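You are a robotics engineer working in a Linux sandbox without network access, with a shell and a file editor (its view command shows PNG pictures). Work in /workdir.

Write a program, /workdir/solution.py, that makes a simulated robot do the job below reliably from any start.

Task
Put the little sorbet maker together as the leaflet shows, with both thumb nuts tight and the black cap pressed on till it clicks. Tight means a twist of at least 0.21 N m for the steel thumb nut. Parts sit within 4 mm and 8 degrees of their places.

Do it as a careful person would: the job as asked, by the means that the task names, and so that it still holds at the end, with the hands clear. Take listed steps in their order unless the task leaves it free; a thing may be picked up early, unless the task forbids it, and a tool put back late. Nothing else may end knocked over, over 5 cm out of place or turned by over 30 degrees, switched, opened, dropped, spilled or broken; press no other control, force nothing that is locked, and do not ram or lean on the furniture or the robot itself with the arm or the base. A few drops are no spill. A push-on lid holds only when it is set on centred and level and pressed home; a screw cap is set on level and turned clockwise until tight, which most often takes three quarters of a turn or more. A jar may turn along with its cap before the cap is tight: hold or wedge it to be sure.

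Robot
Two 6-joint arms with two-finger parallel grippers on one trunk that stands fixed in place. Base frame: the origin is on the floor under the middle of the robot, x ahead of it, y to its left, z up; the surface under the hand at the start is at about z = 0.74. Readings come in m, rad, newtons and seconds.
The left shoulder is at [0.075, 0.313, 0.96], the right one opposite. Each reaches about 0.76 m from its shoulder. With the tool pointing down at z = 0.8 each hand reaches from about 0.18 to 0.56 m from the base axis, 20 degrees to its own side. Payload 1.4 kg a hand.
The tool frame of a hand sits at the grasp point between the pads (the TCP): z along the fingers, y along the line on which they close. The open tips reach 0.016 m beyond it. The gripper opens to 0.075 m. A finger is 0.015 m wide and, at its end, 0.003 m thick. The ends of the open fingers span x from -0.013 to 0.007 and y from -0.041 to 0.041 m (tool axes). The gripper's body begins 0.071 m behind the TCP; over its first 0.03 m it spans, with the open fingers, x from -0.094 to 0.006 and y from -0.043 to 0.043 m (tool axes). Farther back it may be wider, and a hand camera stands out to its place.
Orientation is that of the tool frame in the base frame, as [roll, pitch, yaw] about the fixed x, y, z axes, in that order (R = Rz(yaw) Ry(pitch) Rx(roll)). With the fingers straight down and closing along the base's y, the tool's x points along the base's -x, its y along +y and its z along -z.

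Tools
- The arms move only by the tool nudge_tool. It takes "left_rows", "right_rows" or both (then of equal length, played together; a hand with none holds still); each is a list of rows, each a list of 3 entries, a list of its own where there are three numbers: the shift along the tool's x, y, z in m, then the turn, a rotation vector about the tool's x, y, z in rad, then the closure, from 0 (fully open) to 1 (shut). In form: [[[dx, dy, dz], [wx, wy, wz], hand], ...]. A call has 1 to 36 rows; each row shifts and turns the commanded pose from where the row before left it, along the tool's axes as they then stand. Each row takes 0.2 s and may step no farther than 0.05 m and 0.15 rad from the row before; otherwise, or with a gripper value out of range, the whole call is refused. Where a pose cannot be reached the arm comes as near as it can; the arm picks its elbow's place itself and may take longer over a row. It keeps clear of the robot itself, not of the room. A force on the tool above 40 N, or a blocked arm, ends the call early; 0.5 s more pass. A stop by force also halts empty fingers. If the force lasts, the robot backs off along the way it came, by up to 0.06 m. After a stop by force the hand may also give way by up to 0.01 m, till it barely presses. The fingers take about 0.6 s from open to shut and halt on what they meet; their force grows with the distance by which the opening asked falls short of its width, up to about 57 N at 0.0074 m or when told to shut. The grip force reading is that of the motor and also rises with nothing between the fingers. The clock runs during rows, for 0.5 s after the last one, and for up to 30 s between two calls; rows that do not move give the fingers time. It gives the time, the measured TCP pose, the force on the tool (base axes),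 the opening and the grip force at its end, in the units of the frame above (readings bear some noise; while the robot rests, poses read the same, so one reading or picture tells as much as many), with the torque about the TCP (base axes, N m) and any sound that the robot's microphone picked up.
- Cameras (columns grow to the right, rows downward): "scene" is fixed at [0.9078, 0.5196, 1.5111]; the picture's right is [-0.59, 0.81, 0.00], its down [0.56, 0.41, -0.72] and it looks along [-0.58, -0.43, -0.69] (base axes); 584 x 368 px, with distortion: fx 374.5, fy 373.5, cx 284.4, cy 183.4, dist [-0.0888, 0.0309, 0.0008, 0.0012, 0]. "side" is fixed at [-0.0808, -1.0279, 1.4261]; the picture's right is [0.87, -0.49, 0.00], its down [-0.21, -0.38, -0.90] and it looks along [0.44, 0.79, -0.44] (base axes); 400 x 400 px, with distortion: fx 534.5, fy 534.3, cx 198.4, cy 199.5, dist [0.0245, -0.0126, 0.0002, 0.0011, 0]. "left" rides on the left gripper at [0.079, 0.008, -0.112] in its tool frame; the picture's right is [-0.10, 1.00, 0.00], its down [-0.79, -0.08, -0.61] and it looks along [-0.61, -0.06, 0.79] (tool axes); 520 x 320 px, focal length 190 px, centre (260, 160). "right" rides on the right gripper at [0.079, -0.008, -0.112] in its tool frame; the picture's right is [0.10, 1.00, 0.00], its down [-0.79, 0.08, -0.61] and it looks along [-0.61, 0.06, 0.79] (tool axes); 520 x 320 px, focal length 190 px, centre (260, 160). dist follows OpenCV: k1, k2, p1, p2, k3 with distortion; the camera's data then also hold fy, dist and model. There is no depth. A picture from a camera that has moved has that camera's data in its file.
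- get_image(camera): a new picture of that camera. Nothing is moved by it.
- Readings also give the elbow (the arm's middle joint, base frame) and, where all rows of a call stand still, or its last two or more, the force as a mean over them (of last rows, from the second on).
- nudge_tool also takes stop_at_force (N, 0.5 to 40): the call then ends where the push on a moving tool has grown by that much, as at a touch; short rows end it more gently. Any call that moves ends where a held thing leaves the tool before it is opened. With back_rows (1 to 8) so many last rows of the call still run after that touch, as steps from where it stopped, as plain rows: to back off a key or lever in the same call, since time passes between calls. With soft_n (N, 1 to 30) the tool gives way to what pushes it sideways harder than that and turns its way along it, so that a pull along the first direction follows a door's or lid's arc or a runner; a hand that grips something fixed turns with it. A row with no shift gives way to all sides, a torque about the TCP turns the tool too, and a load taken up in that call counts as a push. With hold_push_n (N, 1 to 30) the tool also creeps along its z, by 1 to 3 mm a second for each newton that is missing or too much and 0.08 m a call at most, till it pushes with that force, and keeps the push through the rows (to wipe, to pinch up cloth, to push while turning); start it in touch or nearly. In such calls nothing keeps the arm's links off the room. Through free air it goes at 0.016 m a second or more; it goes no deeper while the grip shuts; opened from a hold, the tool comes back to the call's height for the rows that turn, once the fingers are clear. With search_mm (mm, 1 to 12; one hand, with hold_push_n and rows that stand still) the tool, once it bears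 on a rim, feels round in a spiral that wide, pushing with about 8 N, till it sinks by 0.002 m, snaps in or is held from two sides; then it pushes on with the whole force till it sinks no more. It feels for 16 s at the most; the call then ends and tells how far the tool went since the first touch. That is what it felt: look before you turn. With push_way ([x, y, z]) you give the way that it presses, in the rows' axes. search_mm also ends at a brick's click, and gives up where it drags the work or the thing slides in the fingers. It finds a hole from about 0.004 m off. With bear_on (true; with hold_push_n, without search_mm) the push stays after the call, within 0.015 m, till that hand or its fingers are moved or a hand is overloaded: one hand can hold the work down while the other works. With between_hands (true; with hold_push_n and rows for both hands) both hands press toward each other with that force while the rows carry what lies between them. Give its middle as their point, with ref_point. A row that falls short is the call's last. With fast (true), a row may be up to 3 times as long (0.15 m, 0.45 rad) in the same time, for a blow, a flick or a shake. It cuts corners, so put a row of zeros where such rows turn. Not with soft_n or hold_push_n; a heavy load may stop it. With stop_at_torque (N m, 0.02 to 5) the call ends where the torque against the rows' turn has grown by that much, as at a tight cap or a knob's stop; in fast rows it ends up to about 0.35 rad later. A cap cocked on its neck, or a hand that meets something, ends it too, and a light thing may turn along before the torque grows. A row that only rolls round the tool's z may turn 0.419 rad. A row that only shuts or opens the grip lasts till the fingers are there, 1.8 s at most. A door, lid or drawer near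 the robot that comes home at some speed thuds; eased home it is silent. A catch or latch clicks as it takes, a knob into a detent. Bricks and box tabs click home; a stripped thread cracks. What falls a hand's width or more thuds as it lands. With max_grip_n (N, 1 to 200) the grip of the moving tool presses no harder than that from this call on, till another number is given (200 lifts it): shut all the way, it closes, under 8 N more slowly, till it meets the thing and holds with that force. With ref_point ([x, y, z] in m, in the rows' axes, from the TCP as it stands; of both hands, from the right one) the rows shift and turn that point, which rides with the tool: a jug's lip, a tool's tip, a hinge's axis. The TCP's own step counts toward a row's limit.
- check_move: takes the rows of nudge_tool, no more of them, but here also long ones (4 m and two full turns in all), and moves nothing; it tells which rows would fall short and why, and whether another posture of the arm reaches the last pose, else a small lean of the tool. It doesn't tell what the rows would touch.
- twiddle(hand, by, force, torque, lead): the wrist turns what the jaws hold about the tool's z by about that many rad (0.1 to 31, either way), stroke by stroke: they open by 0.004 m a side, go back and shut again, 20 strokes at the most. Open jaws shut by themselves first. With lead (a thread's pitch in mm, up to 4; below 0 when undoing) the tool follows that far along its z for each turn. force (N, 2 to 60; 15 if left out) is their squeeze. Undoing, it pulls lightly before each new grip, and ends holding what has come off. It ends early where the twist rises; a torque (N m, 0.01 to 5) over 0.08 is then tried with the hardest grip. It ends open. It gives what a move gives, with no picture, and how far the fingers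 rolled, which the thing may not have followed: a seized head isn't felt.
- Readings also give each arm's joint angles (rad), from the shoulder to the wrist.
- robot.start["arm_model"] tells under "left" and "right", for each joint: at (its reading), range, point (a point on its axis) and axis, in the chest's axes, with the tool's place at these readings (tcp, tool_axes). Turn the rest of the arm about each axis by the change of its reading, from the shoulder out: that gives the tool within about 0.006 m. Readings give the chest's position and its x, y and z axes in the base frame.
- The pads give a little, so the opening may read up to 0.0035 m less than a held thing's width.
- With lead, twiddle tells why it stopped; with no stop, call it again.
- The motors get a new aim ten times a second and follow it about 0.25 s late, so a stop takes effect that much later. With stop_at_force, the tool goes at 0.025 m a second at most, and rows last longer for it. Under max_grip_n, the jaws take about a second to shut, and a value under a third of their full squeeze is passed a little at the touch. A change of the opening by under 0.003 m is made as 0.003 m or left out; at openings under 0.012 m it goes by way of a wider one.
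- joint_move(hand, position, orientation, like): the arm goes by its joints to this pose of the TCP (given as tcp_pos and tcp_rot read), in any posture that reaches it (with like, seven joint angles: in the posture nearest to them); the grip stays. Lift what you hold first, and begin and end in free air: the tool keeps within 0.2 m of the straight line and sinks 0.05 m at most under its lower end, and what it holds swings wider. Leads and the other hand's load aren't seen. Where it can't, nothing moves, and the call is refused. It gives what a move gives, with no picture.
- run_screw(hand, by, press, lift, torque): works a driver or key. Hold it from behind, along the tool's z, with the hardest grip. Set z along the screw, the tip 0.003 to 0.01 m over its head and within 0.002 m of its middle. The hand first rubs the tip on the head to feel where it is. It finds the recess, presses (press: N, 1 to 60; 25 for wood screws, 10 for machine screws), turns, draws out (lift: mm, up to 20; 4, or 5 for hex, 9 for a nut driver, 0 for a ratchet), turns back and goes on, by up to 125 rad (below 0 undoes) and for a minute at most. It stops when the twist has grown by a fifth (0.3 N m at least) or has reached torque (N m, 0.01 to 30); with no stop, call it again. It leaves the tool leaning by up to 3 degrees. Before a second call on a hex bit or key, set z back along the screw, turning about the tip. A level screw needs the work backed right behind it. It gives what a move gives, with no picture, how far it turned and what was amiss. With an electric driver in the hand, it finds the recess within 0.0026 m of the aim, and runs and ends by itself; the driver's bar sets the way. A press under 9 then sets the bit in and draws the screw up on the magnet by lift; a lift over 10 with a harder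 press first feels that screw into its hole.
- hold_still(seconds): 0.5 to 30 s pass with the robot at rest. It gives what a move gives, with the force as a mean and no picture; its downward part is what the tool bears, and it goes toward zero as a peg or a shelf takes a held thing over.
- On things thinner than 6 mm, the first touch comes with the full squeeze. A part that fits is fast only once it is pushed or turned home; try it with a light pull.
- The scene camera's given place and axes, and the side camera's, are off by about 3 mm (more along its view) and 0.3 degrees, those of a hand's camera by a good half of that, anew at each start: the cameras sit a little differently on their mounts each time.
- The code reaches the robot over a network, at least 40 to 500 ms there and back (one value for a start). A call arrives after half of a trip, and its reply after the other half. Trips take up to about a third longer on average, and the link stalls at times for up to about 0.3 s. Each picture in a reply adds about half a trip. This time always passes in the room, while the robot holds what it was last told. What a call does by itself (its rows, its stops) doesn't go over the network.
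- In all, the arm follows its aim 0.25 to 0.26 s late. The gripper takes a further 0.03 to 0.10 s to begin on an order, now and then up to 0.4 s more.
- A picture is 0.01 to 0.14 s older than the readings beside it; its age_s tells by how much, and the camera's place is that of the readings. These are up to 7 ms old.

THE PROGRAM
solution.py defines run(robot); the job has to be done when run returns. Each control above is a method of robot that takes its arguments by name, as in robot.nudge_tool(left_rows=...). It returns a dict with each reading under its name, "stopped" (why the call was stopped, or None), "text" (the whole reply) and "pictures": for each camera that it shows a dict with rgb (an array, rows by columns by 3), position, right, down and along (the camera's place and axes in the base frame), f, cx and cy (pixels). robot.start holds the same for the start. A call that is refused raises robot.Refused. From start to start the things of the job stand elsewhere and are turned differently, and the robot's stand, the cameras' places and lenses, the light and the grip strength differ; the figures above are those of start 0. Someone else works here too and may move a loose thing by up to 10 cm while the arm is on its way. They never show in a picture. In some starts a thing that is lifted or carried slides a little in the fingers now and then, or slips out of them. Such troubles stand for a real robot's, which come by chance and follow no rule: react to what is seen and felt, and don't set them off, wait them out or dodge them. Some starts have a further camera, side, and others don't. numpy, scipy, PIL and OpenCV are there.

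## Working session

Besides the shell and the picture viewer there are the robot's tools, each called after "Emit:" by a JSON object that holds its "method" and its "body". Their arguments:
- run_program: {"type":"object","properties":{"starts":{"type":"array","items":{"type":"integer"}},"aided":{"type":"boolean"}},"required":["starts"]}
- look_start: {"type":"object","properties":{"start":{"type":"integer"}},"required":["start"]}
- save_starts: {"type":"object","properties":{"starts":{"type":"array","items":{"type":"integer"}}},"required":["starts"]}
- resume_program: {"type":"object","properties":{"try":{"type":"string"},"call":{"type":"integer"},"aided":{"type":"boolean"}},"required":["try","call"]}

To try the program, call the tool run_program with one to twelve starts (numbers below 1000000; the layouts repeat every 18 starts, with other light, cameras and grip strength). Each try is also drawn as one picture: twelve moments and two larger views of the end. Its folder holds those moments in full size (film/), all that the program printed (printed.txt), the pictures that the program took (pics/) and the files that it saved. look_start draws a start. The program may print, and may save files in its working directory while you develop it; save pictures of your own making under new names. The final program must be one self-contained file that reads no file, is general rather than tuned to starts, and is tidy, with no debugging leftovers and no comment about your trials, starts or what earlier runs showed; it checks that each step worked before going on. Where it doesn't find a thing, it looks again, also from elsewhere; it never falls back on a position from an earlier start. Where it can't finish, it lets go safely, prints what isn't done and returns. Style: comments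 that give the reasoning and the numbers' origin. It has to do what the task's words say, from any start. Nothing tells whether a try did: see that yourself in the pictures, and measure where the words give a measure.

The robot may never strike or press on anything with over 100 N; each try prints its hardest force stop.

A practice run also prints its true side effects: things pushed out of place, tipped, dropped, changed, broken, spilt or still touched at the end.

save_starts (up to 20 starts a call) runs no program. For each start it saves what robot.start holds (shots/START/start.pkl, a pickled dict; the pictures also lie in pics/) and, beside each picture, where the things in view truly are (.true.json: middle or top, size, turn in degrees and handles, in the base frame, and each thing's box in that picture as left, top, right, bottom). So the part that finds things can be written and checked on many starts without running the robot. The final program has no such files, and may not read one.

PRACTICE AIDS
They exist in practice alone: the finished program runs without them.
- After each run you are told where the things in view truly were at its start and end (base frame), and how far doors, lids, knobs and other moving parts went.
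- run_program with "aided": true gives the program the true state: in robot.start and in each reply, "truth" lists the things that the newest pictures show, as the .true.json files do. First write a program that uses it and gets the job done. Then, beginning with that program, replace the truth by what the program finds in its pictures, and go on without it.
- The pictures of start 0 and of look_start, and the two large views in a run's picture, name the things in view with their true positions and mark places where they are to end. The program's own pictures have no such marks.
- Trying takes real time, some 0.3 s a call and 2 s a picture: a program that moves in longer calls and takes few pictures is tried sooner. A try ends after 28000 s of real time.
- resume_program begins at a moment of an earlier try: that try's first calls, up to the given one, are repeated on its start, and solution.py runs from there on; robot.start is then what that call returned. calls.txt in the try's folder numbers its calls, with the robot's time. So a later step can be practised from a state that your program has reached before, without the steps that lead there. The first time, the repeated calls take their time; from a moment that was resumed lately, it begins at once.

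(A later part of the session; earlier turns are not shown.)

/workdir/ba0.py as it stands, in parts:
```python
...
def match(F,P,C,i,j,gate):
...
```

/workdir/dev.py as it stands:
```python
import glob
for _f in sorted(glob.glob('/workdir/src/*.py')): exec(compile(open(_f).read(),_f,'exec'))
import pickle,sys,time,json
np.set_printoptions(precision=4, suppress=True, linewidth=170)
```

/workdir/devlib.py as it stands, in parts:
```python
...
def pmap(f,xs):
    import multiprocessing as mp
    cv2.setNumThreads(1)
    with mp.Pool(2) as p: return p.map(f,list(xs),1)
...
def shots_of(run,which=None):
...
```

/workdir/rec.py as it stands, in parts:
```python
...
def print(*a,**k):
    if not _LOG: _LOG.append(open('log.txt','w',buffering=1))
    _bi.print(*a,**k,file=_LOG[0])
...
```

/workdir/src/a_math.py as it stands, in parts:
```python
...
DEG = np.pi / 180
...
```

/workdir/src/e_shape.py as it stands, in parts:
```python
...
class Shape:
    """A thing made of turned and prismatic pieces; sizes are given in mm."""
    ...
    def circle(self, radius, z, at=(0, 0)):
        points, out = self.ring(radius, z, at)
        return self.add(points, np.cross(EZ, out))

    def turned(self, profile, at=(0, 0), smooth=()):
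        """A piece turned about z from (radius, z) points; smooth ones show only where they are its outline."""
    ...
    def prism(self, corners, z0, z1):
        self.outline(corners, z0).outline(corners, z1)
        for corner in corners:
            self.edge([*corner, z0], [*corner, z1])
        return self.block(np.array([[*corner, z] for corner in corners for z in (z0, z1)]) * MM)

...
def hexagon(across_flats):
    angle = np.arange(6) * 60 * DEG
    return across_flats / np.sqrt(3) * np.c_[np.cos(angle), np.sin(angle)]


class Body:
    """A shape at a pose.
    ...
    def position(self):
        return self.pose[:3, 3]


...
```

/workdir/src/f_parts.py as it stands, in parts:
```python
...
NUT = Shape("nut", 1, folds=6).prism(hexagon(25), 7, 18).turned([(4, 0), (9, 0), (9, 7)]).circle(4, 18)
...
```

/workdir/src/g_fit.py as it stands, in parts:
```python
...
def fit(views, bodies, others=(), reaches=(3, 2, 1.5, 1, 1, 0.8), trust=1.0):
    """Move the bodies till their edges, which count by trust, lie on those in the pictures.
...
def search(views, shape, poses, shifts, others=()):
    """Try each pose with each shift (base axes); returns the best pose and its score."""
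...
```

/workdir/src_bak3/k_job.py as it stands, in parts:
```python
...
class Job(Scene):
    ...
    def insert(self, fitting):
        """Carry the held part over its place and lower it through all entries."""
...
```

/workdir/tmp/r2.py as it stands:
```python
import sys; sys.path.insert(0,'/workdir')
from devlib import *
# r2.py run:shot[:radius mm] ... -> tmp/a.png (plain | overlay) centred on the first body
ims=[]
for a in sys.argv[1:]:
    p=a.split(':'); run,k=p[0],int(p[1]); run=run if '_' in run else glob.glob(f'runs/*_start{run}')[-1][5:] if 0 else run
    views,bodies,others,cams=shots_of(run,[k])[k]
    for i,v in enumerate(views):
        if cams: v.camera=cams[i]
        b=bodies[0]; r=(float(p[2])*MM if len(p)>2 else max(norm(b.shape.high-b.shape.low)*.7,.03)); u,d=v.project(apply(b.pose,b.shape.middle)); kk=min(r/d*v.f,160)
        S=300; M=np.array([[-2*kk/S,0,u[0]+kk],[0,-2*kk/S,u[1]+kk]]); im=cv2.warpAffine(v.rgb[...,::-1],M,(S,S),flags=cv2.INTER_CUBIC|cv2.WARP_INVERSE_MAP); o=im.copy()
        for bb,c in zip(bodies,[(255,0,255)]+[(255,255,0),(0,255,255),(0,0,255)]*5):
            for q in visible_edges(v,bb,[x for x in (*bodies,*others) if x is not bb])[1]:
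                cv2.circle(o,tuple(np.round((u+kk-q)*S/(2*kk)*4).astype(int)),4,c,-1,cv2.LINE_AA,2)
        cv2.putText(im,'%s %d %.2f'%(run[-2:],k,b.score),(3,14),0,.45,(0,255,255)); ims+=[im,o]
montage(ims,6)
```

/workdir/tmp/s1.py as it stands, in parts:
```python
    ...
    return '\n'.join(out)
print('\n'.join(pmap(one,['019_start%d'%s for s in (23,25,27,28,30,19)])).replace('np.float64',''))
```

```bash
cd /workdir; cat > tmp/zs.py <<'E'
import re,sys,glob,numpy as np,collections
D=collections.defaultdict(list)
for f in sorted(glob.glob('runs/022_*/log.txt')+glob.glob('runs/019_*/log.txt')):
    cur=None
    for l in open(f):
        l=re.sub(r'^\[\d+\]','',l)
        m=re.match(r'(\w+) (left|right) \S+ width \S+ pitch (\S+) (\S+)',l)
        if m: cur=[m[1],int(m[3]),m[4]=='False',np.zeros(3)]
        m=re.search(r'sighted (\w+) \[(.*?)\]',l)
        if m and cur and m[1]==cur[0]: cur[3]+=np.array([float(x) for x in m[2].split(',')[:3]])
        if 'at pick' in l and cur: D[cur[0],cur[2]].append((cur[1],round(cur[3][2],1))); cur=None
for k,v in D.items(): print(k,sorted(v))
E
python3 tmp/zs.py | sed 's/np.float64//g'
```

```text
('can', False) [(24, (0.2)), (30, (-2.0)), (30, (-0.4)), (30, (-0.4)), (30, (-0.2)), (30, (0.2)), (30, (1.2)), (36, (-0.1))]
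('dasher', False) [(36, (-0.5)), (42, (0.2)), (42, (0.2)), (48, (0.1)), (48, (0.3)), (48, (0.4)), (48, (1.2)), (54, (0.3))]
('lid', False) [(0, (0.3)), (0, (0.4)), (0, (1.3)), (12, (-0.4)), (30, (1.6)), (36, (1.1)), (42, (0.3)), (42, (1.6))]
('bridge', False) [(18, (0.7)), (30, (-0.7)), (30, (-0.0)), (32, (-0.7)), (36, (-0.4)), (36, (-0.3)), (42, (-0.4)), (42, (-0.2))]
('nut', False) [(0, (0.5)), (0, (1.0)), (12, (1.0)), (12, (1.1)), (12, (1.3)), (18, (0.5)), (18, (0.8)), (30, (0.4)), (36, (0.7)), (36, (0.8)), (36, (1.0)), (36, (1.0)), (36, (1.5)), (36, (1.6)), (36, (1.7)), (36, (1.8)), (36, (1.8)), (36, (1.9)), (48, (-0.6)), (48, (-0.2)), (48, (-0.1)), (48, (0.3))]
('nut', True) [(0, (1.1)), (0, (2.3)), (6, (1.5)), (6, (2.0)), (12, (0.4)), (12, (0.7)), (12, (0.7)), (12, (1.3)), (12, (1.5)), (12, (1.6)), (12, (1.7)), (18, (-0.1)), (18, (0.7)), (18, (0.8)), (18, (1.0)), (18, (1.2)), (18, (1.4)), (30, (0.3)), (30, (0.5)), (30, (0.7)), (42, (-0.9)), (42, (-0.9)), (42, (-0.3)), (42, (-0.2)), (42, (-0.1)), (42, (0.0)), (42, (0.0)), (42, (0.3)), (48, (-0.6))]
('crank', False) [(18, (0.8)), (21, (-0.5)), (27, (-1.6)), (33, (2.7)), (39, (-0.8)), (40, (1.2)), (47, (-1.1)), (48, (-0.6)), (52, (-0.2))]
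('cap', False) [(12, (0.1)), (12, (0.4)), (24, (1.2)), (30, (-3.2)), (30, (-1.5)), (36, (-0.8))]
('cap', True) [(8, (0.0)), (12, (0.4)), (16, (-0.2)), (16, (0.5)), (28, (0.0)), (28, (0.2))]
```

```bash
cd /workdir; cat > tmp/ns.py <<'E'
import sys; sys.path.insert(0,'/workdir')
from devlib import *
def mk(w,h=4,top=18): return Shape("nut", 1, folds=6).prism(hexagon(w), 7, top).turned([(4, 0), (9, 0), (9, 7)]).circle(h, top)
def one(run):
    out=[]
    S=shots_of(run,lambda s:s[1][0].shape is NUT and len(s[0])==2 and s[3] is None and s[1][0].position[2]<.76)
    for k,(views,bodies,others,cams) in S.items():
        b=bodies[0]; floor=740 if b.position[2]<.7445 else 748; r=[]
        for w in (25,25.3,25.6):
            n=Body(mk(w),b.pose,[.003,.003,.005,.004,.004,.08]); fit(views[1:],[n],others,trust=.2,reaches=(1.5,1,1,1,.8,.8)); r+=[n.position[2]*1e3-floor,n.score]
        out.append([np.arccos(-views[1].tool[2,2])/DEG]+r)
    return out
R=np.array(sum(pmap(one,[os.path.basename(p) for p in glob.glob('runs/022_*')]),[])); np.set_printoptions(suppress=True)
print(R[np.argsort(R[:,0])].round(2)); print(R.mean(0).round(2))
E
python3 tmp/ns.py
```

```text
[[ 0.13  1.09  0.67 -0.21  0.68 -1.5   0.67]
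 [ 0.38  1.19  0.71 -0.09  0.71 -1.38  0.71]
 [11.18  1.82  0.83  0.74  0.84 -0.35  0.84]
 [12.04  1.88  0.73  0.79  0.75 -0.35  0.76]
 [12.06  0.86  0.74 -0.24  0.75 -1.28  0.75]
 [17.62  1.66  0.68  0.31  0.68 -1.13  0.69]
 [17.8   1.02  0.78 -0.6   0.77 -2.19  0.77]
 [29.24  0.59  0.78  0.06  0.78 -0.51  0.77]
 [35.67  4.75  0.79  3.03  0.8   1.19  0.81]
 [35.72  4.75  0.8   2.94  0.81  1.19  0.82]
 [35.75  4.34  0.8   2.67  0.81  0.93  0.82]
 [35.81  4.72  0.81  3.01  0.82  1.27  0.83]
 [35.94  4.24  0.82  2.42  0.84  0.64  0.84]
 [35.95  1.43  0.91 -0.31  0.92 -2.04  0.91]
 [35.95  2.51  0.77  0.78  0.79 -0.93  0.79]
 [36.14  3.74  0.8   2.    0.82  0.25  0.82]
 [36.38  2.29  0.87  0.57  0.87 -1.14  0.88]
 [36.57  4.41  0.81  2.62  0.82  0.86  0.82]
 [47.69  0.15  0.78 -0.13  0.78 -0.4   0.78]
 [47.84  0.31  0.72 -0.    0.72 -0.29  0.7 ]
 [48.04 -0.42  0.73 -0.6   0.74 -0.9   0.74]
 [48.68 -1.06  0.76 -1.32  0.76 -1.6   0.75]]
[29.66  2.1   0.78  0.84  0.78 -0.44  0.78]
```

```bash
cd /workdir; cat src/b_kin.py | sed -n 1,73p; grep -n "Trouble" runs/022_*/log.txt | cut -c1-150
```

```text
# ----------------------------------------------------------------------------
# Kinematics. Lengths and ranges are those of robot.start["arm_model"]. Both
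# arms use the same joint signs here: swing, shoulder, elbow, wrist pitch, wrist
# yaw and roll, all zero with the upper arm upright and the tool pointing ahead.
# ----------------------------------------------------------------------------
SHOULDER = {"left": np.array([0.06, 0.3, 0.96]), "right": np.array([0.06, -0.3, 0.96])}
LINKS = np.array([[0, 0, 0], [0.02, 0, 0], [0, 0, 0.264], [0.245, 0, 0.06], [0.074, 0, 0], [0, 0, 0]])
JOINT_AXES = [2, 1, 1, 1, 2, 0]
FLANGE_TO_TCP = shift(0.1663, 0, -0.044) @ spin(1, np.pi / 2)
# The elbow's lower end is where the arm is almost straight, not its stop.
Q_MIN = np.array([-2.0, -1.53, -1.15, -1.535, -1.535, -2.059])
Q_MAX = np.array([2.0, 2.05, 1.48, 1.535, 1.535, 2.059])
# Rough masses of the links after the shoulder (kg), only to shape the sag.
LINK_MASS = np.array([1.47, 0.98, 0.47, 0.40, 0.70])
GRAVITY = -9.81 * EZ
NO_LOAD = np.zeros(4)       # a load is its centre in the tool frame and its mass


def joint_frames(side, q):
    """The frames after each joint and, last, the TCP's: shape (..., 7, 4, 4)."""
    T, frames = shift(SHOULDER[side]), []
    for j in range(6):
        T = T @ shift(LINKS[j]) @ spin(JOINT_AXES[j], q[..., j])
        frames.append(T)
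    return np.stack(frames + [T @ FLANGE_TO_TCP], -3)


def forward(side, q):
    return joint_frames(side, q)[..., 6, :, :]


def jacobian(frames, point):
    """Shift of a point on the hand and turn of the hand for each joint (6x6)."""
    axes = frames[range(6), :3, JOINT_AXES]
    return np.vstack([np.cross(axes, point - frames[:6, :3, 3]).T, axes.T])


def inverse(side, T):
    """Joint angles with the elbow up; NaN where the pose is too far away."""
    F = T @ inv(FLANGE_TO_TCP)
    wrist = F[..., :3, 3] - SHOULDER[side]
    swing = np.arctan2(wrist[..., 1], wrist[..., 0])
    R = spin(2, -swing) @ F
    pitch = wrap(np.arctan2(-R[..., 2, 0], R[..., 0, 0]) - 1.2) + 1.2
    yaw = np.arcsin(np.clip(R[..., 1, 0], -1, 1))
    roll = np.arctan2(-R[..., 1, 2], R[..., 1, 1])
    x = np.hypot(wrist[..., 0], wrist[..., 1]) - LINKS[1, 0] - LINKS[4, 0] * np.cos(pitch)
    z = wrist[..., 2] + LINKS[4, 0] * np.sin(pitch)
    upper, fore = LINKS[2, 2], norm(LINKS[3])
    with np.errstate(invalid="ignore"):
        bend = np.arccos((x * x + z * z - upper ** 2 - fore ** 2) / (2 * upper * fore))
    shoulder = np.arctan2(x, z) - np.arctan2(fore * np.sin(bend), upper + fore * np.cos(bend))
    elbow = bend - np.arctan2(LINKS[3, 0], LINKS[3, 2])
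    return np.stack([swing, shoulder, elbow, pitch - shoulder - elbow, yaw, roll], -1)


def joint_room(q):
    """Distance to the nearest joint limit (rad); below zero out of reach."""
    return np.nan_to_num(np.minimum(q - Q_MIN, Q_MAX - q), nan=-1).min(-1)


def gravity_torque(frames):
    """Torque of the links' weight on each joint."""
    origins = frames[..., :3, 3]
    hand = apply(frames[..., 6, :, :], np.array([[-0.04, 0, -0.09]]))
    centres = np.concatenate([(origins[..., 1:5, :] + origins[..., 2:6, :]) / 2, hand], -2)
    torques = []
    for j, first in enumerate([0, 0, 1, 2, 3, 4]):
        moment = LINK_MASS[first:] @ (centres[..., first:, :] - origins[..., j, None, :])
        torques.append((frames[..., j, :3, JOINT_AXES[j]] * np.cross(moment, GRAVITY)).sum(-1))
    return np.stack(torques, -1)

runs/022_start37/log.txt:322:Trouble: the hand has come off a nut (stopped in row 27 (left hand): the held thing left the tool; the commanded pose is 
runs/022_start37/log.txt:509:Trouble: a nut does not get tight t 1397.1
runs/022_start37/log.txt:542:Trouble: the hand has come off a nut (stopped in row 19 (right hand): the held thing left the tool; the commanded pose is
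runs/022_start37/log.txt:561:Trouble: the hand has come off a nut (stopped in row 17 (right hand): the held thing left the tool; the commanded pose is
runs/022_start37/log.txt:575:Trouble: the right arm cannot reach where it has to go t 1552.9
runs/022_start37/log.txt:624:Trouble: a nut does not get tight t 1751.0
runs/022_start37/log.txt:688:Trouble: the left arm cannot reach where it has to go t 1848.0
runs/022_start41/log.txt:521:Trouble: a nut does not get tight t 1164.4
runs/022_start41/log.txt:607:Trouble: the left arm cannot reach where it has to go t 1297.7
runs/022_start41/log.txt:665:[93]Trouble: the cap is not where it was t 1378.6
runs/022_start43/log.txt:206:[45]Trouble: the nut is not where it was t 417.6
runs/022_start43/log.txt:437:Trouble: the nut does not go in t 936.2
runs/022_start43/log.txt:564:Trouble: the nut does not go in t 1138.7
runs/022_start43/log.txt:693:Trouble: the nut does not go in t 1333.6
runs/022_start43/log.txt:839:Trouble: the nut does not go in t 1557.1
runs/022_start43/log.txt:982:Trouble: the nut does not go in t 1777.7
runs/022_start43/log.txt:1153:Trouble: the hand has come off a nut (stopped in row 25 (right hand): the held thing left the tool; the commanded pose i
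runs/022_start43/log.txt:1165:[172]Trouble: the nut is not where it was t 2203.3
runs/022_start43/log.txt:1178:Trouble: the hand has come off a nut (stopped in row 16 (right hand): the held thing left the tool; the commanded pose i
runs/022_start45/log.txt:187:Trouble: the left arm did not get where it was sent (stopped in row 7 (left hand): the held thing left the tool; the comm
runs/022_start48/log.txt:445:Trouble: the fingers closed to 45 mm on a nut t 1152.8
runs/022_start48/log.txt:468:Trouble: the hand has come off a nut (stopped in row 11 (right hand): the held thing left the tool; the commanded pose is
runs/022_start48/log.txt:554:[91]Trouble: the cap is not where it was t 1437.2
runs/022_start50/log.txt:313:Trouble: the nut does not go in t 638.1
runs/022_start50/log.txt:565:Trouble: the hand has come off a nut (stopped in row 24 (right hand): the held thing left the tool; the commanded pose is
runs/022_start50/log.txt:580:Trouble: the hand has come off a nut (stopped in row 24 (right hand): the held thing left the tool; the commanded pose is
runs/022_start50/log.txt:597:Trouble: the hand has come off a nut (stopped in row 29 (right hand): the held thing left the tool; the commanded pose is
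runs/022_start50/log.txt:614:Trouble: the hand has come off a nut (stopped in row 32 (right hand): the held thing left the tool; the commanded pose is
```

```bash
cd /workdir; F='sed -e s/\.0\([],]\)/\1/g -e s/,\ /\ /g'; show(){ sed -n "$2p" runs/022_start$1/log.txt | sed -e 's/\.0\([],]\)/\1/g' -e 's/, / /g' -e 's/; the commanded.*//' | grep -v -e " trim" -e "measured [pdl]" -e "measured can" -e "measured bri" | cut -c1-150; echo; }; show 37 562,578; show 37 655,700; show 41 580,615
```

```text
nut right 13.1 width 28.9 pitch 42 False sweep 80 t 1540.3
      T 535 pail [0.483 -0.029 0.838] -8.0 0 [0.74 0.937]
      T 535 can [0.485 -0.029 0.821] -32.0 0 [0.754 0.889]
      T 535 dasher [0.485 -0.029 0.856] -8.0 0 [0.758 0.954]
      T 535 lid [0.486 -0.029 0.895] -81.0 0 [0.882 0.909]
      T 535 bridge [0.484 -0.03 0.917] -8.0 0 [0.911 0.923]
      T 535 nut [0.386 -0.015 0.932] -122.0 0 [0.923 0.941]
      T 535 nut [0.58 -0.043 0.932] 164.0 0 [0.923 0.941]
  sighted pail [1.8 -0.2 -0.4 -1.7 -1.3 8.8] 0.68 370
[79]  sighted pail [-0.7 -1.4 0.7 0.2 -0.8 5.2] 0.47 99
[80]  sighted nut [-0.2 0.2 -0.2 0 -0.2 20.8] 0.54 118
[81]   arrive [-0.7 0.3 -3.2 -1.8 12.3 -0.7] [0.3 10.3 -10.3 11.5 2.2 2.9] [1.5 0.9 -2.2 0.9 -1.6 0.7]
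  at pick [0.2 -0.3 1.3] [-0.2 0.3 -1.3 -1.3 9.5 -1.9]
Trouble: the right arm cannot reach where it has to go t 1552.9
nut right 13.2 width 28.9 pitch 42 False sweep 80 t 1555.4
  sighted pail [0.2 0.9 -0.5 -1.5 1.6 1.2] 0.71 344
[82]  sighted pail [-0.9 -1.5 1.1 0.3 -0.4 1.1] 0.55 95

      T 628 crank [0.477 -0.061 1.007] -98.0 1 [0.973 1.041]
  sighted pail [0.5 -1.2 0.1 0.4 -0.5 2.7] 0.49 162
[93]  reconsider [0 0.5 0.5 13.7 2.4 8.2] 0.64 [0.1 1.1 0.6 18.8 0.9 9.2] 0.66 235
  measured crank [-0.1 -0 0.5 15.9 2.1 6] 0.63 237 [0.8 -0.9 236 -7.9 16.9 1576.4] 
  measured nut [0.6 -0.4 0.3 0.7 1.8 -0.8] 0.51 137 [98.2 -0 184.1 0 -0 2295.6] 
  measured nut [0.6 -0.9 -0.1 0.7 1.8 -4.1] 0.53 117 [-98 -0 184.1 -0 0 564.2] 
[94]   arrive [1 1.4 -4.1 5.9 3.8 5.7] [2.2 1.6 11.1 -8.7 4.5 -3] [0.4 1.2 -2.7 -1.3 -0.7 -0.5]
      T 631 crank [0.48 -0.061 0.985] -99.0 1 [0.952 1.019]
  sighted pail [0 0 0.7 -1.6 -0.8 0.9] 0.53 254
[95]  reconsider [0.3 0.3 0.1 2.6 -0.4 6] 0.69 [0.3 0.3 0.1 2.6 -0.4 6] 0.69 219
  measured crank [0.3 0.1 0.1 0.8 -2.7 2.7] 0.67 220 [-2.6 -1.2 213.6 -6.4 2 1567.5] 
  measured nut [0.4 0.2 0.5 1.2 1.3 0.2] 0.52 134 [98.2 -0.1 184 -0.1 -0.1 2295.3] 
  measured nut [0.4 -0.1 0.3 1.2 1.2 -3.6] 0.58 127 [-98.1 -0.1 184 0.1 0 563.4] 
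  dip dasher 196.0 [[-0.9 0.1 0.1]] [-11.9 5.1 -4]
Trouble: the left arm cannot reach where it has to go t 1848.0
  set down [335.4 177.3 741.9] -90 9
      T 651 crank [0.339 0.135 0.769] -90.0 9 [0.73 0.809]
  sighted crank [-0.8 -2 -1.1 -10.9 5.3 4.2] 0.71 140
[97]crank left 3.3 width 24.0 pitch 40 48 sweep 0 t 1868.2
  sighted crank [-0.2 1.8 0.1 14.9 5.4 -9.6] 0.69 84
[98]  sighted pail [-1.1 1.4 -0.5 2.4 0.6 -2.5] 0.69 405
[99]  sighted crank [1.4 0.1 0.8 -3.6 -14.8 5.8] 0.69 148
[100]  sighted crank [-0.1 0.1 0.3 3.2 1 -0.6] 0.7 232
[101]   arrive [0.3 0 -0.2 -5.6 1.6 -3] [2 7.1 -5.2 4.6 -5.2 6.8] [-0.5 0.5 -4.5 -1.1 -2.1 -0.5]
  at pick [-0 0.1 0.1] [0 -0.1 -0.1 -4.7 -3.6 -2.6]
  closed [-0.2 -0.2 -0.2 -1.2 -4.6 -4.3] 0.0238 56.0
  lifted [-0.7 -0.5 -0.2 -4.4 -1.1 -1.5] 0.0238 [1.3 0.1 -3.2]

      T 559 crank [0.431 -0.055 1.004] 0.0 1 [0.971 1.037]
  sighted pail [-10 -10 0 0 0 0] 0.0 0
[77]  reconsider [-0.6 0.9 -0.2 -0.3 -0.4 -21.4] 0.68 [-0.7 0.8 -0.1 -0.8 -0.8 -20.5] 0.66 292
  measured crank [-0.6 0.9 -0.2 -0.4 -0.2 -21.2] 0.67 291 [-2.6 -0.1 232.3 -9.1 4.3 -1597.4] 
  measured nut [0.7 0.2 -0.4 -0.1 0.1 139.7] 0.64 33 [-98.1 -0.2 184 0 -0 -899.9] 
[78]   arrive [-0.6 0.2 -2.6 1.6 7.6 1.3] [0.3 5.5 -4.2 9.2 -3.9 -5.5] [1.2 -1 -2.9 2 -0.9 0.2]
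      T 562 crank [0.431 -0.051 0.988] 3.0 1 [0.954 1.021]
  sighted pail [-10 -10 0 0 0 0] 0.0 0
[79]  reconsider [0.2 0.4 -0.1 2 -1.5 -2.2] 0.76 [0.2 0.4 -0.1 2 -1.5 -2.2] 0.76 271
  measured crank [0.2 0.4 -0.1 2.6 -1.3 -1.3] 0.76 271 [1 0.5 216.4 8.1 1.4 -1552.9] 
  measured nut [0.3 -0.6 -0.1 0.1 -0.1 -6.1] 0.64 58 [98.1 0.1 184 0 -0.1 -865] 
  measured nut [0 -0.6 -0.1 0.1 -0.1 -1.4] 0.68 34 [-98.1 -0.2 184 0 -0 -899.7] 
  dip dasher 196.0 [[0.9 0.1 1.1]] [0 -1.4 1.6]
Trouble: the left arm cannot reach where it has to go t 1297.7
  set down [354.7 197.3 749.9] -90 9
      T 578 crank [0.341 0.159 0.777] -91.0 9 [0.738 0.817]
  sighted crank [-0.8 -0.8 0.1 8.4 10.5 18] 0.64 107
[81]crank left 3.4 width 24.0 pitch 27 36 sweep 0 t 1316.9
  sighted crank [1.4 2.2 -0.3 -5 -13.6 -20.8] 0.73 97
[82]  sighted pail [-0.8 1.1 0.2 0.7 -0.4 0.3] 0.75 238
[83]  sighted crank [0.4 -1.4 -0.8 -8.1 9.1 -5.4] 0.78 137
[84]  sighted crank [0 -0.3 -0.5 -3.9 -3.6 0.8] 0.77 234
```

```bash
cd /workdir; show(){ sed -n "$2p" runs/022_start$1/log.txt | sed -e 's/\.0\([],]\)/\1/g' -e 's/, / /g' -e 's/; the commanded.*//' | grep -v -e " trim" -e "measured [pdl]" -e "measured can" -e "measured bri" | cut -c1-150; echo; }; show 48 425,450;  show 48 548,562; show 41 660,672; show 43 203,210; show 45 180,215; python3 tmp/r2.py 022_start41:93 022_start48:91 022_start43:45
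```

```text
   turn 0 60 to go 1.02 off [1 -0.2 1] tq [0 -230 100] open 0.0248 31.5
   regrip 0 0 [-0.6 0.9 -0.8] [0.1 0.3 -3.3] 0.0248
   turn 0 60 to go 0.86 off [0.1 -0.4 0.3] tq [-20 -80 130] open 0.0248 30.4
   regrip 0 0 [-0.5 0.9 1.6] [0.2 0.5 -3.7] 0.0248
   turn 0 60 to go 0.69 off [-0.2 -0.7 -1.2] tq [-280 260 120] open 0.0248 31.3
   regrip 0 0 [-1.1 -0.1 0.1] [0.3 0.8 -2.9] 0.0248
   turn 0 59 to go 0.52 off [1 -0.5 0] tq [-170 40 60] open 0.0248 29.9
   regrip 0 0 [-0.8 0 -0.9] [0.2 0.6 -2.9] 0.0248
   turn 0 59 to go 0.36 off [0.7 -0.4 1.2] tq [-320 140 60] open 0.0248 29.8
   regrip 0 0 [-0.8 0.1 1.9] [0.2 0.5 -3.3] 0.0248
   turn 0 59 to go 0.19 off [0.4 -0.7 -1.5] tq [10 -230 150] open 0.0248 30.3
   regrip 0 0 [-0.7 1.1 -1] [0.2 0.4 -2.3] 0.0248
   turn 0 58 to go 0.03 off [-0.3 -0.7 1] tq [90 -130 300] open 0.0248 30.5
   regrip 0 -1 [-0.7 0.5 0.1] [0.3 0.8 -2.8] 0.0252
   turn -1 60 to go 0.00 off [4 0.1 -0] tq [-50 -100 -90] open 0.0259 30.1
   regrip 0 0 [-0.9 0.8 -0.2] [0.3 0.9 -2.8] 0.0263
   turn 0 60 to go 0.00 off [4.1 0.1 -0.1] tq [-20 -10 -30] open 0.0259 29.8
   regrip 0 0 [-1.3 -1.2 0.1] [0.4 1.1 -2.9] 0.0263
   turn 0 60 to go 0.00 off [13.2 -0.5 0.6] tq [-180 -140 -40] open 0.0252 26.3
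   regrip 0 61 [-9.4 -5.1 -0.7] [0.1 0.3 -2.9] 0.0451
Trouble: the fingers closed to 45 mm on a nut t 1152.8
      T 430 pail [0.479 0.015 0.838] -11.0 0 [0.74 0.937]
      T 430 can [0.479 0.016 0.821] -100.0 0 [0.754 0.889]
      T 430 dasher [0.479 0.016 0.856] 171.0 0 [0.758 0.954]
      T 430 lid [0.479 0.016 0.895] -117.0 0 [0.882 0.909]
      T 430 bridge [0.48 0.015 0.917] 169.0 0 [0.911 0.923]

== checkpoint 6crank call 533 t 1418.2 real 3114
cap left 3.1 width 22.0 pitch 36 36 sweep 0 t 1418.2
  sighted cap [0.3 0.1 -0 0 0 -0] 0.62 11
[89]  sighted pail [-0 -1.8 0.1 1.6 0.9 14.9] 0.8 293
[90]      T 540 cap [0.373 0.217 0.75] 78.0 0 [0.74 0.76]
  sighted cap [-7 0.3 0 -0 0 0] 0.09 24
[91]Trouble: the cap is not where it was t 1437.2
  locate cap 0.02 [19.1 -71.2 -1.6 1.9 -3.4 -0] 0.7275254113102289
[92]cap left 3.7 width 22.0 pitch 24 24 sweep 0 t 1483.6
  sighted cap [-0.3 0.6 -0.1 -0.1 -0 0] 0.75 17
[93]  sighted pail [-1.7 1.2 -0.1 0.5 2.6 -17.6] 0.75 357
[94]  sighted cap [1.1 0.4 0.7 -0 -0 -0] 0.82 31
[95]  sighted cap [-0.8 0.1 0.6 -0.1 -0 0] 0.84 48
[96]   arrive [-0.6 -0.2 0.2 0.7 4.7 -1] [-0.6 0.3 -3.1 7.5 -0.7 0.1] [2.2 0.5 -4.4 1.5 -0.1 0.7]
  at pick [0.7 -0.1 -0.1] [-0.7 0.1 0.1 0.7 4.4 -1]

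[92]  adopt? [-0.9 -0 0.5 60.7 0.5 -7]
== checkpoint 6crank call 605 t 1364.7 real 3114
cap left 3.4 width 22.0 pitch 24 24 sweep 0 t 1364.7
      T 609 cap [0.393 0.234 0.758] -67.0 0 [0.748 0.768]
  sighted cap [2.1 8.2 0 0 0 0] 0.03 32
[93]Trouble: the cap is not where it was t 1378.6
  locate cap 0.02 [39.1 -55.7 1.7 -23.9 15.1 0] 0.8576641712625384
[94]cap left 2.7 width 22.0 pitch 36 36 sweep 0 t 1430.1
  sighted cap [-0.2 -0.8 -0.1 0 -0.1 -0] 0.77 15
[95]  sighted pail [-10 -10 0 0 0 0] 0.0 0
[96]  sighted cap [0.2 -0.3 -0.3 -0.1 -0.1 0] 0.85 24
[97]  sighted cap [-0 -0.1 -0.4 -0.1 -0.1 0] 0.88 39
[98]   arrive [-1.4 -0 -1.4 3.2 2.1 -2.8] [-0.6 1.1 3.8 -2.3 3.9 2.1] [0.8 -1 -2.4 -2.9 0.1 0.2]

nut left 1.9 width 28.9 pitch 6 6 sweep 0 t 400.2
  sighted nut [0.1 0.3 0.1 0 -0.2 -4.6] 0.67 39
[44]  sighted nut [0.2 -0.1 0.1 0 -0.1 18.7] 0.39 58
[45]Trouble: the nut is not where it was t 417.6
nut left 2.2 width 28.9 pitch 12 12 sweep 0 t 423.1
  sighted nut [-0.3 -0.4 0 0.1 -0.2 -5.9] 0.68 39
[46]  sighted pail [-0.6 1 0.3 -0.5 0.3 2.6] 0.57 278
[47]  sighted nut [-0.3 0.1 0.7 0.1 -0.4 -7.8] 0.73 65

[42]  sighted nut [0.9 -1 0.2 0 0 1.2] 0.71 61
[43]  sighted nut [-0.2 0.2 0.3 -0.1 -0.1 2] 0.74 99
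[44]   arrive [-1.3 0.9 -0.5 -1.7 5 0.8] [4.1 0.8 2.9 0.6 -3.2 3.2] [0.1 -0.1 -1.1 1 0.3 -0.2]
  at pick [0.4 -1.2 0.9] [-1.6 1.4 -0.7 -1.1 9.2 -0.6]
  closed [-1.5 0.9 -0.5 -5.7 -6.3 0.4] 0.0244 56.4
  lifted [0.5 -0.9 0.5 -2.7 4.2 -1.2] 0.0244 [-0.3 1.2 -2.8]
   >> 386.0 stopped in row 7 (left hand): the held thing left the tool
Trouble: the left arm did not get where it was sent (stopped in row 7 (left hand): the held thing left the tool
      T 200 nut [0.239 0.359 0.749] 56.0 180 [0.74 0.758]
  locate nut 0.02 [106.9 -27.5 -159.7 1235.3 1102.5 -1090.3] 0.45665213781495984
[45]  locate nut 0.13 [-47.5 122.7 -164.9 -2884.5 1163.1 -7.3] 0.7386321502184974
[46]nut left 2.3 width 28.9 pitch 0 0 sweep 0 t 451.8
  sighted nut [0.8 0.3 -0 -0.1 0.1 2.9] 0.77 33
[47]  sighted nut [-0.1 1.3 0.7 -0.1 -0 8.2] 0.67 62
[48]  sighted nut [0.1 -0 0.3 -0.2 0 2.4] 0.72 95
[49]   arrive [-1.1 0.4 -0.5 0.5 1.2 3.8] [1.2 -0.3 3.1 -1.6 0.7 -2.6] [0.3 -0.4 -0.3 0 -1.2 -0.8]
  at pick [0.8 0.4 -0.5] [-0.8 -0.4 0.5 0.3 -0.8 1.6]
  closed [0.6 0.5 0.4 -0.2 -0.5 -4.4] 0.0244 56.5
  lifted [-0.1 -0.3 -1.7 1.1 7.6 -5.4] 0.0244 [-0.5 0.4 -3.2]
      T 230 nut [0.227 0.001 0.979] -141.0 1 [0.97 0.989]
  sighted pail [1.2 -2.1 -0.5 -0.7 4.2 11] 0.68 366
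[50]  observer options 54 [ 0.14 -0.47  0.99  0.63  0.67  0.7 ] [-96.2 -198 88.2] 1.3
      T 234 nut [0.228 -0.002 0.964] -141.0 1 [0.955 0.974]
  sighted pail [-0.2 -0.6 -0.2 -2.2 3.6 4.4] 0.66 387
[51]  reconsider [0.7 0.1 0.1 1.5 1.6 2.3] 0.83 [1 0.3 -0.5 -4.2 11 2.3] 0.81 100
  measured nut [0.9 0.2 0 0.7 0.5 0.7] 0.83 99 [99.6 0.6 216.4 1 -5.2 515] 
[52]   arrive [0.1 1 -1.6 4.2 -4.4 -0.7] [-1.1 -1.8 7.7 -5.2 6.1 -0.3] [0.7 -0.7 0.2 -0.9 0.2 -0.7]
      T 237 nut [0.23 -0.001 0.948] -140.0 1 [0.939 0.957]
  sighted pail [-0.6 -0.8 -0.3 -3.2 2.3 -0.5] 0.66 410
[53]  reconsider [0 0 -0.2 -1.3 -0.8 2.4] 0.82 [0.3 0.2 -0.2 7.1 -11.7 2.2] 0.81 94
  measured nut [-0.1 -0 0.1 -1.2 -0.2 0.2] 0.82 95 [98.4 -1.2 200 -4 3.9 521.5] 
```

View /workdir/tmp/a.png

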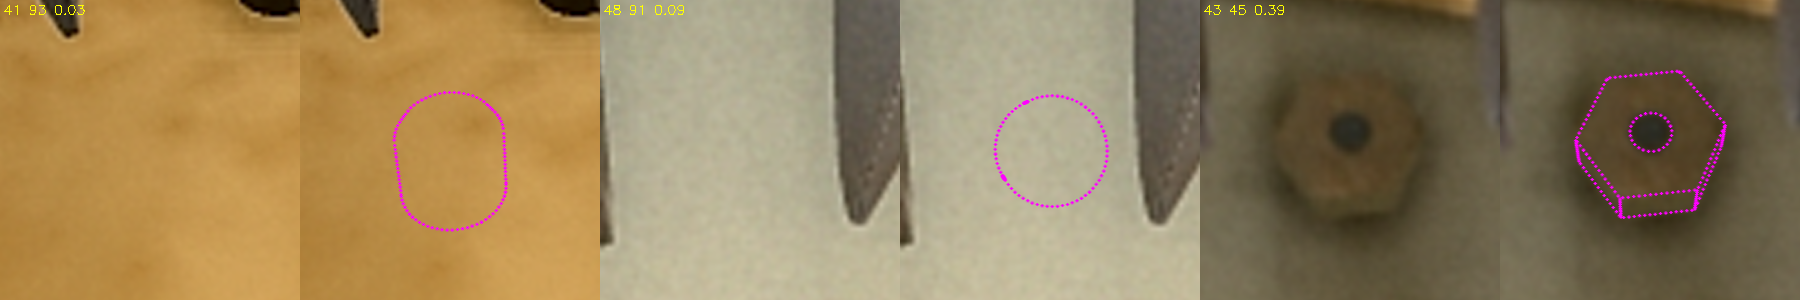

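```bash
cd /workdir; for s in 37 41 42 46 48 50; do echo == $s; for p in pail dasher crank; do grep -E " T [0-9]+ $p " runs/022_start$s/log.txt | awk -v p=$p '{for(i=1;i<=NF;i++) if($i=="T"){n=$(i+1); y=$(i+6); z=$(i+5)}; if(y!=last) printf "%s:%s ", n, y; last=y} END{print " <-" p}'; done; done; grep -l "left the tool" runs/*/log.txt; grep -h "left the tool" runs/01[4-9]*/log.txt | cut -c1-140 | head -20
```

```text
== 37
6:-6.0 312:-7.0 488:-8.0 519:-9.0 535:-8.0 597:-9.0  <-pail
6:-99.0 100:-8.0 104:-6.0 312:-7.0 488:-8.0 519:-9.0 535:-8.0 597:-9.0 687:-10.0 718:-6.0  <-dasher
6:-40.0 624:-98.0 631:-99.0 651:-90.0 663:-99.0 670:-100.0 718:-96.0  <-crank
== 41
6:-87.0 502:-88.0  <-pail
6:13.0 101:97.0 112:94.0 240:93.0 546:92.0 663:97.0  <-dasher
6:47.0 555:1.0 559:0.0 562:3.0 578:-91.0 590:2.0 597:3.0 604:2.0 663:7.0  <-crank
== 42
6:-16.0  <-pail
6:150.0 95:162.0 99:164.0 142:165.0 170:164.0  <-dasher
6:-29.0 402:76.0 419:-103.0 423:-106.0  <-crank
== 46
6:-98.0  <-pail
6:68.0 96:82.0 135:83.0 465:81.0 488:82.0  <-dasher
6:93.0 403:170.0 407:172.0 410:171.0 425:173.0 465:172.0  <-crank
== 48
6:-10.0 430:-11.0 483:-10.0  <-pail
6:91.0 103:171.0 107:172.0 114:171.0 155:173.0 198:172.0 430:171.0 483:172.0 532:171.0 607:170.0  <-dasher
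6:-118.0 512:-101.0 519:-100.0 532:-99.0 607:-100.0  <-crank
== 50
6:-91.0 257:-90.0 490:-91.0 503:-92.0 516:-91.0 529:-92.0  <-pail
6:173.0 103:-91.0 107:-92.0 114:-91.0 142:-93.0 257:-92.0 373:-91.0 490:-93.0 503:-94.0 516:-93.0 529:-94.0 574:-92.0 647:-89.0  <-dasher
6:-116.0 556:178.0 560:177.0 614:178.0 647:-179.0  <-crank
runs/018_start10/log.txt
runs/019_start19/log.txt
runs/019_start28/log.txt
runs/022_start37/log.txt
runs/022_start43/log.txt
runs/022_start45/log.txt
runs/022_start48/log.txt
runs/022_start50/log.txt
   >> 1337.2 stopped in row 3 (right hand): the held thing left the tool; the commanded pose is now the measured one ['stopped in row 3 (rig
[43]   >> 356.7 stopped in row 5 (left hand): the held thing left the tool; the commanded pose is now the measured one ['stopped in row 5 (l
Trouble: the left arm did not get where it was sent (stopped in row 5 (left hand): the held thing left the tool; the commanded pose is now t
[63]   >> 534.3 stopped in row 32 (right hand): the held thing left the tool; the commanded pose is now the measured one ['heard: thud', 'st
Trouble: the right arm did not get where it was sent (stopped in row 32 (right hand): the held thing left the tool; the commanded pose is no
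   >> 986.0 stopped in row 23 (left hand): the held thing left the tool; the commanded pose is now the measured one ['heard: thud, thud', 's
<run_path>.Trouble: the left arm did not get where it was sent (stopped in row 23 (left hand): the held thing left the tool; the commanded p
   >> 788.5 stopped in row 36 (left hand): the held thing left the tool; the commanded pose is now the measured one ['stopped in row 36 (lef
   >> 789.3 stopped (left hand): the held thing left the tool; the commanded pose is now the measured one ['stopped (left hand): the held th
```

```bash
cd /workdir; awk '/checkpoint 3bridge/{p=1} p' runs/022_start46/log.txt | grep -E "trim|dip|rubbed|sink|tug" | sed -e 's/\.0\([],]\)/\1/g' -e 's/, / /g' -e 's/^\[[0-9]*\]//' | head -40; grep -h -E " dip " runs/022_*/log.txt | wc -l;  for s in 37 41 42 45 46 48 50; do grep -E "^(\[[0-9]+\])?(can|dasher|lid|bridge|nut|crank|cap) (left|right)|rubbed| dip " runs/022_start$s/log.txt | sed 's/^\[[0-9]*\]//' | awk '{if($2=="left"||$2=="right") printf " %s:", $1; else printf "%s", substr($1,1,1)} END{print ""}'; done
```

```text
    trim [[-0.2 -1]] [0.7]
    trim [[-0.1 0.4]] [1.7]
    trim [[-1.8 -1]] [2.5]
    trim [[-0.5 0.6]] [2.4]
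    trim [[-0.7 -0.5]] [2.4]
    trim [[-1.3 0.2]] [1.8]
    trim [[0.3 0.9]] [2.8]
    trim [[-0.4 -0.1]] [2.9]
    trim [[0.8 1.2]] [3.1]
  dip pail 197.0 [[-0.3 0.1 -5.8]] [-3.6 -4.1 -2.1]
  tug [0.5 -0.1 -0] -0.2
    trim [[1 -0.5]] [0]
    trim [[0.8 0.4]] [0.5]
    trim [[0.8 -0.2]] [0.9]
    trim [[0.6 -1.2]] [2]
    trim [[-0.3 0.8]] [1.4]
    trim [[2 -0.7]] [6.5]
    trim [[-1.9 1.6]] [1.5]
    trim [[1.2 -0.6]] [4.1]
    trim [[-0.6 -0]] [0.8]
  dip pail 197.0 [[0.8 0.8 1.5]] [1.5 -3.2 1.3]
  rubbed [-1 -1.1 -5.5 5.6 4.3 6.1]
  sink pail 197.0 -6.1
  tug [0.6 -0.3 -1.4] -0.4
    trim [[0.1 -1.3]] [3.5]
    trim [[-0.6 -1]] [3.6]
    trim [[0.9 0.5]] [5]
    trim [[1.1 0.5]] [5.2]
    trim [[1.3 1]] [5.4]
    trim [[-1 -1]] [3.2]
    trim [[-0.8 -0.8]] [3.4]
    trim [[0.4 -0.7]] [4.3]
    trim [[0.2 -0.1]] [4.5]
  dip dasher 196.0 [[0.5 0 -6.6]] [-2 0.8 0.7]
  sink dasher 185.0 -4.4
    trim [[0.5 0.2]] [2.7]
    trim [[1.3 0.5]] [2.8]
    trim [[1.3 0.7]] [2.9]
    trim [[0 1.1]] [2.4]
    trim [[0.7 0.1]] [2.7]
107
 can:dr dasher: lid:dd bridge:d nut:d nut: nut: nut:dr nut: nut: nut: nut: nut: nut: crank:d crank:dd cap:drdrdrdd cap:
 can:dd dasher: lid:dd bridge:dr nut:dr nut: nut:d nut: nut: crank:d crank:d cap: cap:dr cap:
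 can:d dasher: lid:d bridge:dr nut:dd nut: nut:dr nut: crank: crank:d cap:d cap:
 can:d dasher: lid:d bridge:dr nut: nut:dr nut:
 can:d dasher: lid:dd bridge:d nut:d nut: nut:dr nut: crank:d cap:d cap:
 can:d dasher: lid:dr bridge:dr nut:d nut: nut:dr nut: nut: nut: crank:d cap: cap:drdr cap:
 can:dd dasher: lid:rdd bridge:dd nut:drdrddrdr nut:dr nut: nut:drdr nut: nut: nut: nut: nut: crank:dd cap:drrdr cap:
```

```bash
cd /workdir; show(){ sed -n "$2p" runs/022_start$1/log.txt | sed -e 's/\.0\([],]\)/\1/g' -e 's/, / /g' -e 's/; the commanded.*//' | grep -v -e " trim" -e "measured [pln]" -e "measured can" -e "measured bri" -e reconsider -e arrive -e " press " -e "sighted cap" | cut -c1-150; echo; }; show 41 '676,$' | tail -32; for r in 019_start19 019_start28; do grep -A4 -B3 "left the tool" runs/$r/log.txt | sed -e 's/; the commanded.*//' | cut -c1-140; done
```

```text
  measured crank [-0.3 -0.2 0.4 -1.4 1.5 1.3] 0.75 216 [-1 0.2 184.1 47.2 50 -1578] 
      T 647 cap [0.401 -0.054 0.968] 41.0 1 [0.958 0.978]
  sighted pail [-1.6 -1 -0.3 0.2 -1.9 3.5] 0.85 154
  measured cap [0 0 -0.3 0.1 -0.1 0] 0.77 18 [-1 -2.4 219.6 -2.5 7.2 260.5] 
  measured dasher [-0 -0.1 0.4 -0.1 0.5 -3.7] 0.47 14 [-0.9 -0.6 18 0.1 0 16.9] 
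  measured crank [-0.5 -0.1 0.6 -0.1 2.7 -6.1] 0.73 230 [-0.9 0.4 184.2 49.3 49.8 -1579.7] 
  dip crank 30.0 [[0.8 0.3 0.5]] [-0.4 -1.2 2.6]
  rubbed [-1.6 0.5 -7.5 9.4 12.6 -0.1]
  sink crank 30.0 -8.3
  tug [2.4 -2.1 -0.3] 5.3
  seat [1 -1 -0.3 -4.3 -4.3 -2.4] [1.6 -4.3 1.8]
      T 663 dasher [0.398 -0.054 0.856] 97.0 1 [0.758 0.955]
      T 663 lid [0.398 -0.054 0.895] -144.0 0 [0.882 0.909]
      T 663 crank [0.433 -0.05 0.954] 7.0 5 [0.918 0.991]
      T 663 cap [0.399 -0.054 0.954] 41.0 1 [0.944 0.964]
  sighted pail [0.2 -0.3 -0.3 0.1 -0 -0] 0.91 126
  measured cap [0 0 -0.5 1.7 -0.9 0] 0.77 41 [-0.7 -1 204.2 -4.1 3 260.8] 
  measured crank [-0.3 0.9 0.4 -5.6 -5.9 10.2] 0.42 243 [-0.1 0.2 184.1 38.3 48.2 -1566] 
[105]  adopt? [-0.7 -1 -0.8 -4.5 2.5 -1]
cap right 1.4 width 0.0 pitch 16 False sweep 0 t 1518.7
  sighted pail [-0.2 -0.3 -0.3 -2.4 3.7 0.4] 0.72 461
[106]  sighted pail [0.8 0.1 -0.6 -0.3 0 10] 0.79 185
  at pick [-0 -0.5 1.6] [-0.7 0.1 -1.3 -4.9 5.9 -2.8]
  touch [0.5 0.4 -0.5] 0.3253751122358822 [ 0.09768655  0.06821233 -0.99287684]
   >> 1555.5 None ['heard: snap'] ['heard']
== checkpoint 7cap call 685 t 1558.8 real 3404
      T 688 can [0.398 -0.053 0.821] -105.0 0 [0.754 0.889]
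      T 688 dasher [0.398 -0.053 0.856] 97.0 0 [0.758 0.954]
      T 688 crank [0.432 -0.049 0.954] 7.0 4 [0.918 0.991]
      T 688 cap [0.398 -0.053 0.953] 41.0 0 [0.942 0.963]
== end t 1564.5 calls 689 real 3412 cpu 134 rss 374

  lifted [-0.1, -2.1, -4.3, -3.1, 6.1, -2.3] 0.0299 [-1.6, -0.5, -6.9]
      T 172 bridge [0.565, 0.275, 0.794] -90.0 0 [0.787, 0.8]
  grip [0.4, 0.3, 0.6, -4.7, -6.4, 1.2] 0.83 102 0.0299
[43]   >> 356.7 stopped in row 5 (left hand): the held thing left the tool
Trouble: the left arm did not get where it was sent (stopped in row 5 (left hand): the held thing left the tool
      T 182 bridge [0.567, 0.274, 0.766] -86.0 0 [0.76, 0.772]
  locate bridge 0.02 [2.7, 4.3, -32.6, 10.4, 5.3, 80.3] 0.7641251610317834
[44]bridge left 1.5 direct True width 30.0 pitch 36 t 396.8
  sighted bridge [-1.9, -5.9, 0.4, -1.1, -0.5, 1.7] 0.83 137
--
      T 248 nut [0.228, -0.534, 1.04] 3.0 19 [1.026, 1.054]
      T 252 nut [0.228, -0.534, 1.04] 2.0 19 [1.026, 1.054]
  locate pail 0.02 [-1.4, 0.4, 0.0, 10.1, 7.5, -12.7] 0.5417540717179838
[63]   >> 534.3 stopped in row 32 (right hand): the held thing left the tool
Trouble: the right arm did not get where it was sent (stopped in row 32 (right hand): the held thing left the tool
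nut left 5.0 direct True width 28.9 pitch 48 t 536.7
      T 264 nut [0.434, -0.316, 0.752] 137.0 61 [0.731, 0.773]
  sighted nut [0.3, -0.4, 0.2, 0.0, -0.0, 1.3] 0.66 38
[64]  sighted nut [0.6, -0.5, 0.1, 0.0, -0.1, -3.0] 0.75 115
--
  slid? [6.6, -7.2, 1.8, -153.5, -149.3, 0.7] 0.82 26
[84]Trouble: the left arm did not get where it was sent (None) t 978.5
FAILED there is no room to set the nut down
   >> 986.0 stopped in row 23 (left hand): the held thing left the tool
   >> 986.9 None ['heard: thud, thud'] ['heard']
Traceback (most recent call last):
  File "solution.py", line 2307, in run
    for a in J.arms: J.park(a)
--
    ~~~~~~~^^^^^^^^^^^^^^^^^^^^^^^^^^^^^^^^^^^^^^^^^^^^^^^^^^^^^^^^^^^^^^^^^^^^^^^^
  File "solution.py", line 1575, in go
    raise Trouble(f"the {arm.side} arm did not get where it was sent ({stopped})")
<run_path>.Trouble: the left arm did not get where it was sent (stopped in row 23 (left hand): the held thing left the tool

      T 323 nut [0.421, -0.043, 0.932] -96.0 0 [0.923, 0.941]
   stroke 17 -2 119 h 183.7 [1.4, -3.8, -4.1, -5.3, 10.6, -28.9] off [0.4, -1.2, 2.8] tq [-70.0, -270.0, 210.0] open 0.0246 17.9
      T 327 nut [0.421, -0.043, 0.932] 143.0 0 [0.923, 0.941]
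   >> 788.5 stopped in row 36 (left hand): the held thing left the tool
   >> 789.3 stopped (left hand): the held thing left the tool
   stroke 18 -2 113 h 183.2 [1.4, 0.9, -1.0, -0.3, 0.2, -0.7] off [4.4, 21.1, -6.7] tq [20.0, 40.0, -10.0] open 0.0 38.5
  tighten grip 20 axis [-0.0, -0.7, -0.7]
      T 330 nut [0.421, -0.043, 0.932] 129.0 0 [0.923, 0.941]
    tight 1.0 -1.8 work -0.43 [-23.6, -1.5, -2.1, -41.0, -33.7, 7.3] tq [-10.0, -150.0, 60.0] [-3.2, 5.4, 0.1] open 0.0 38.6
```

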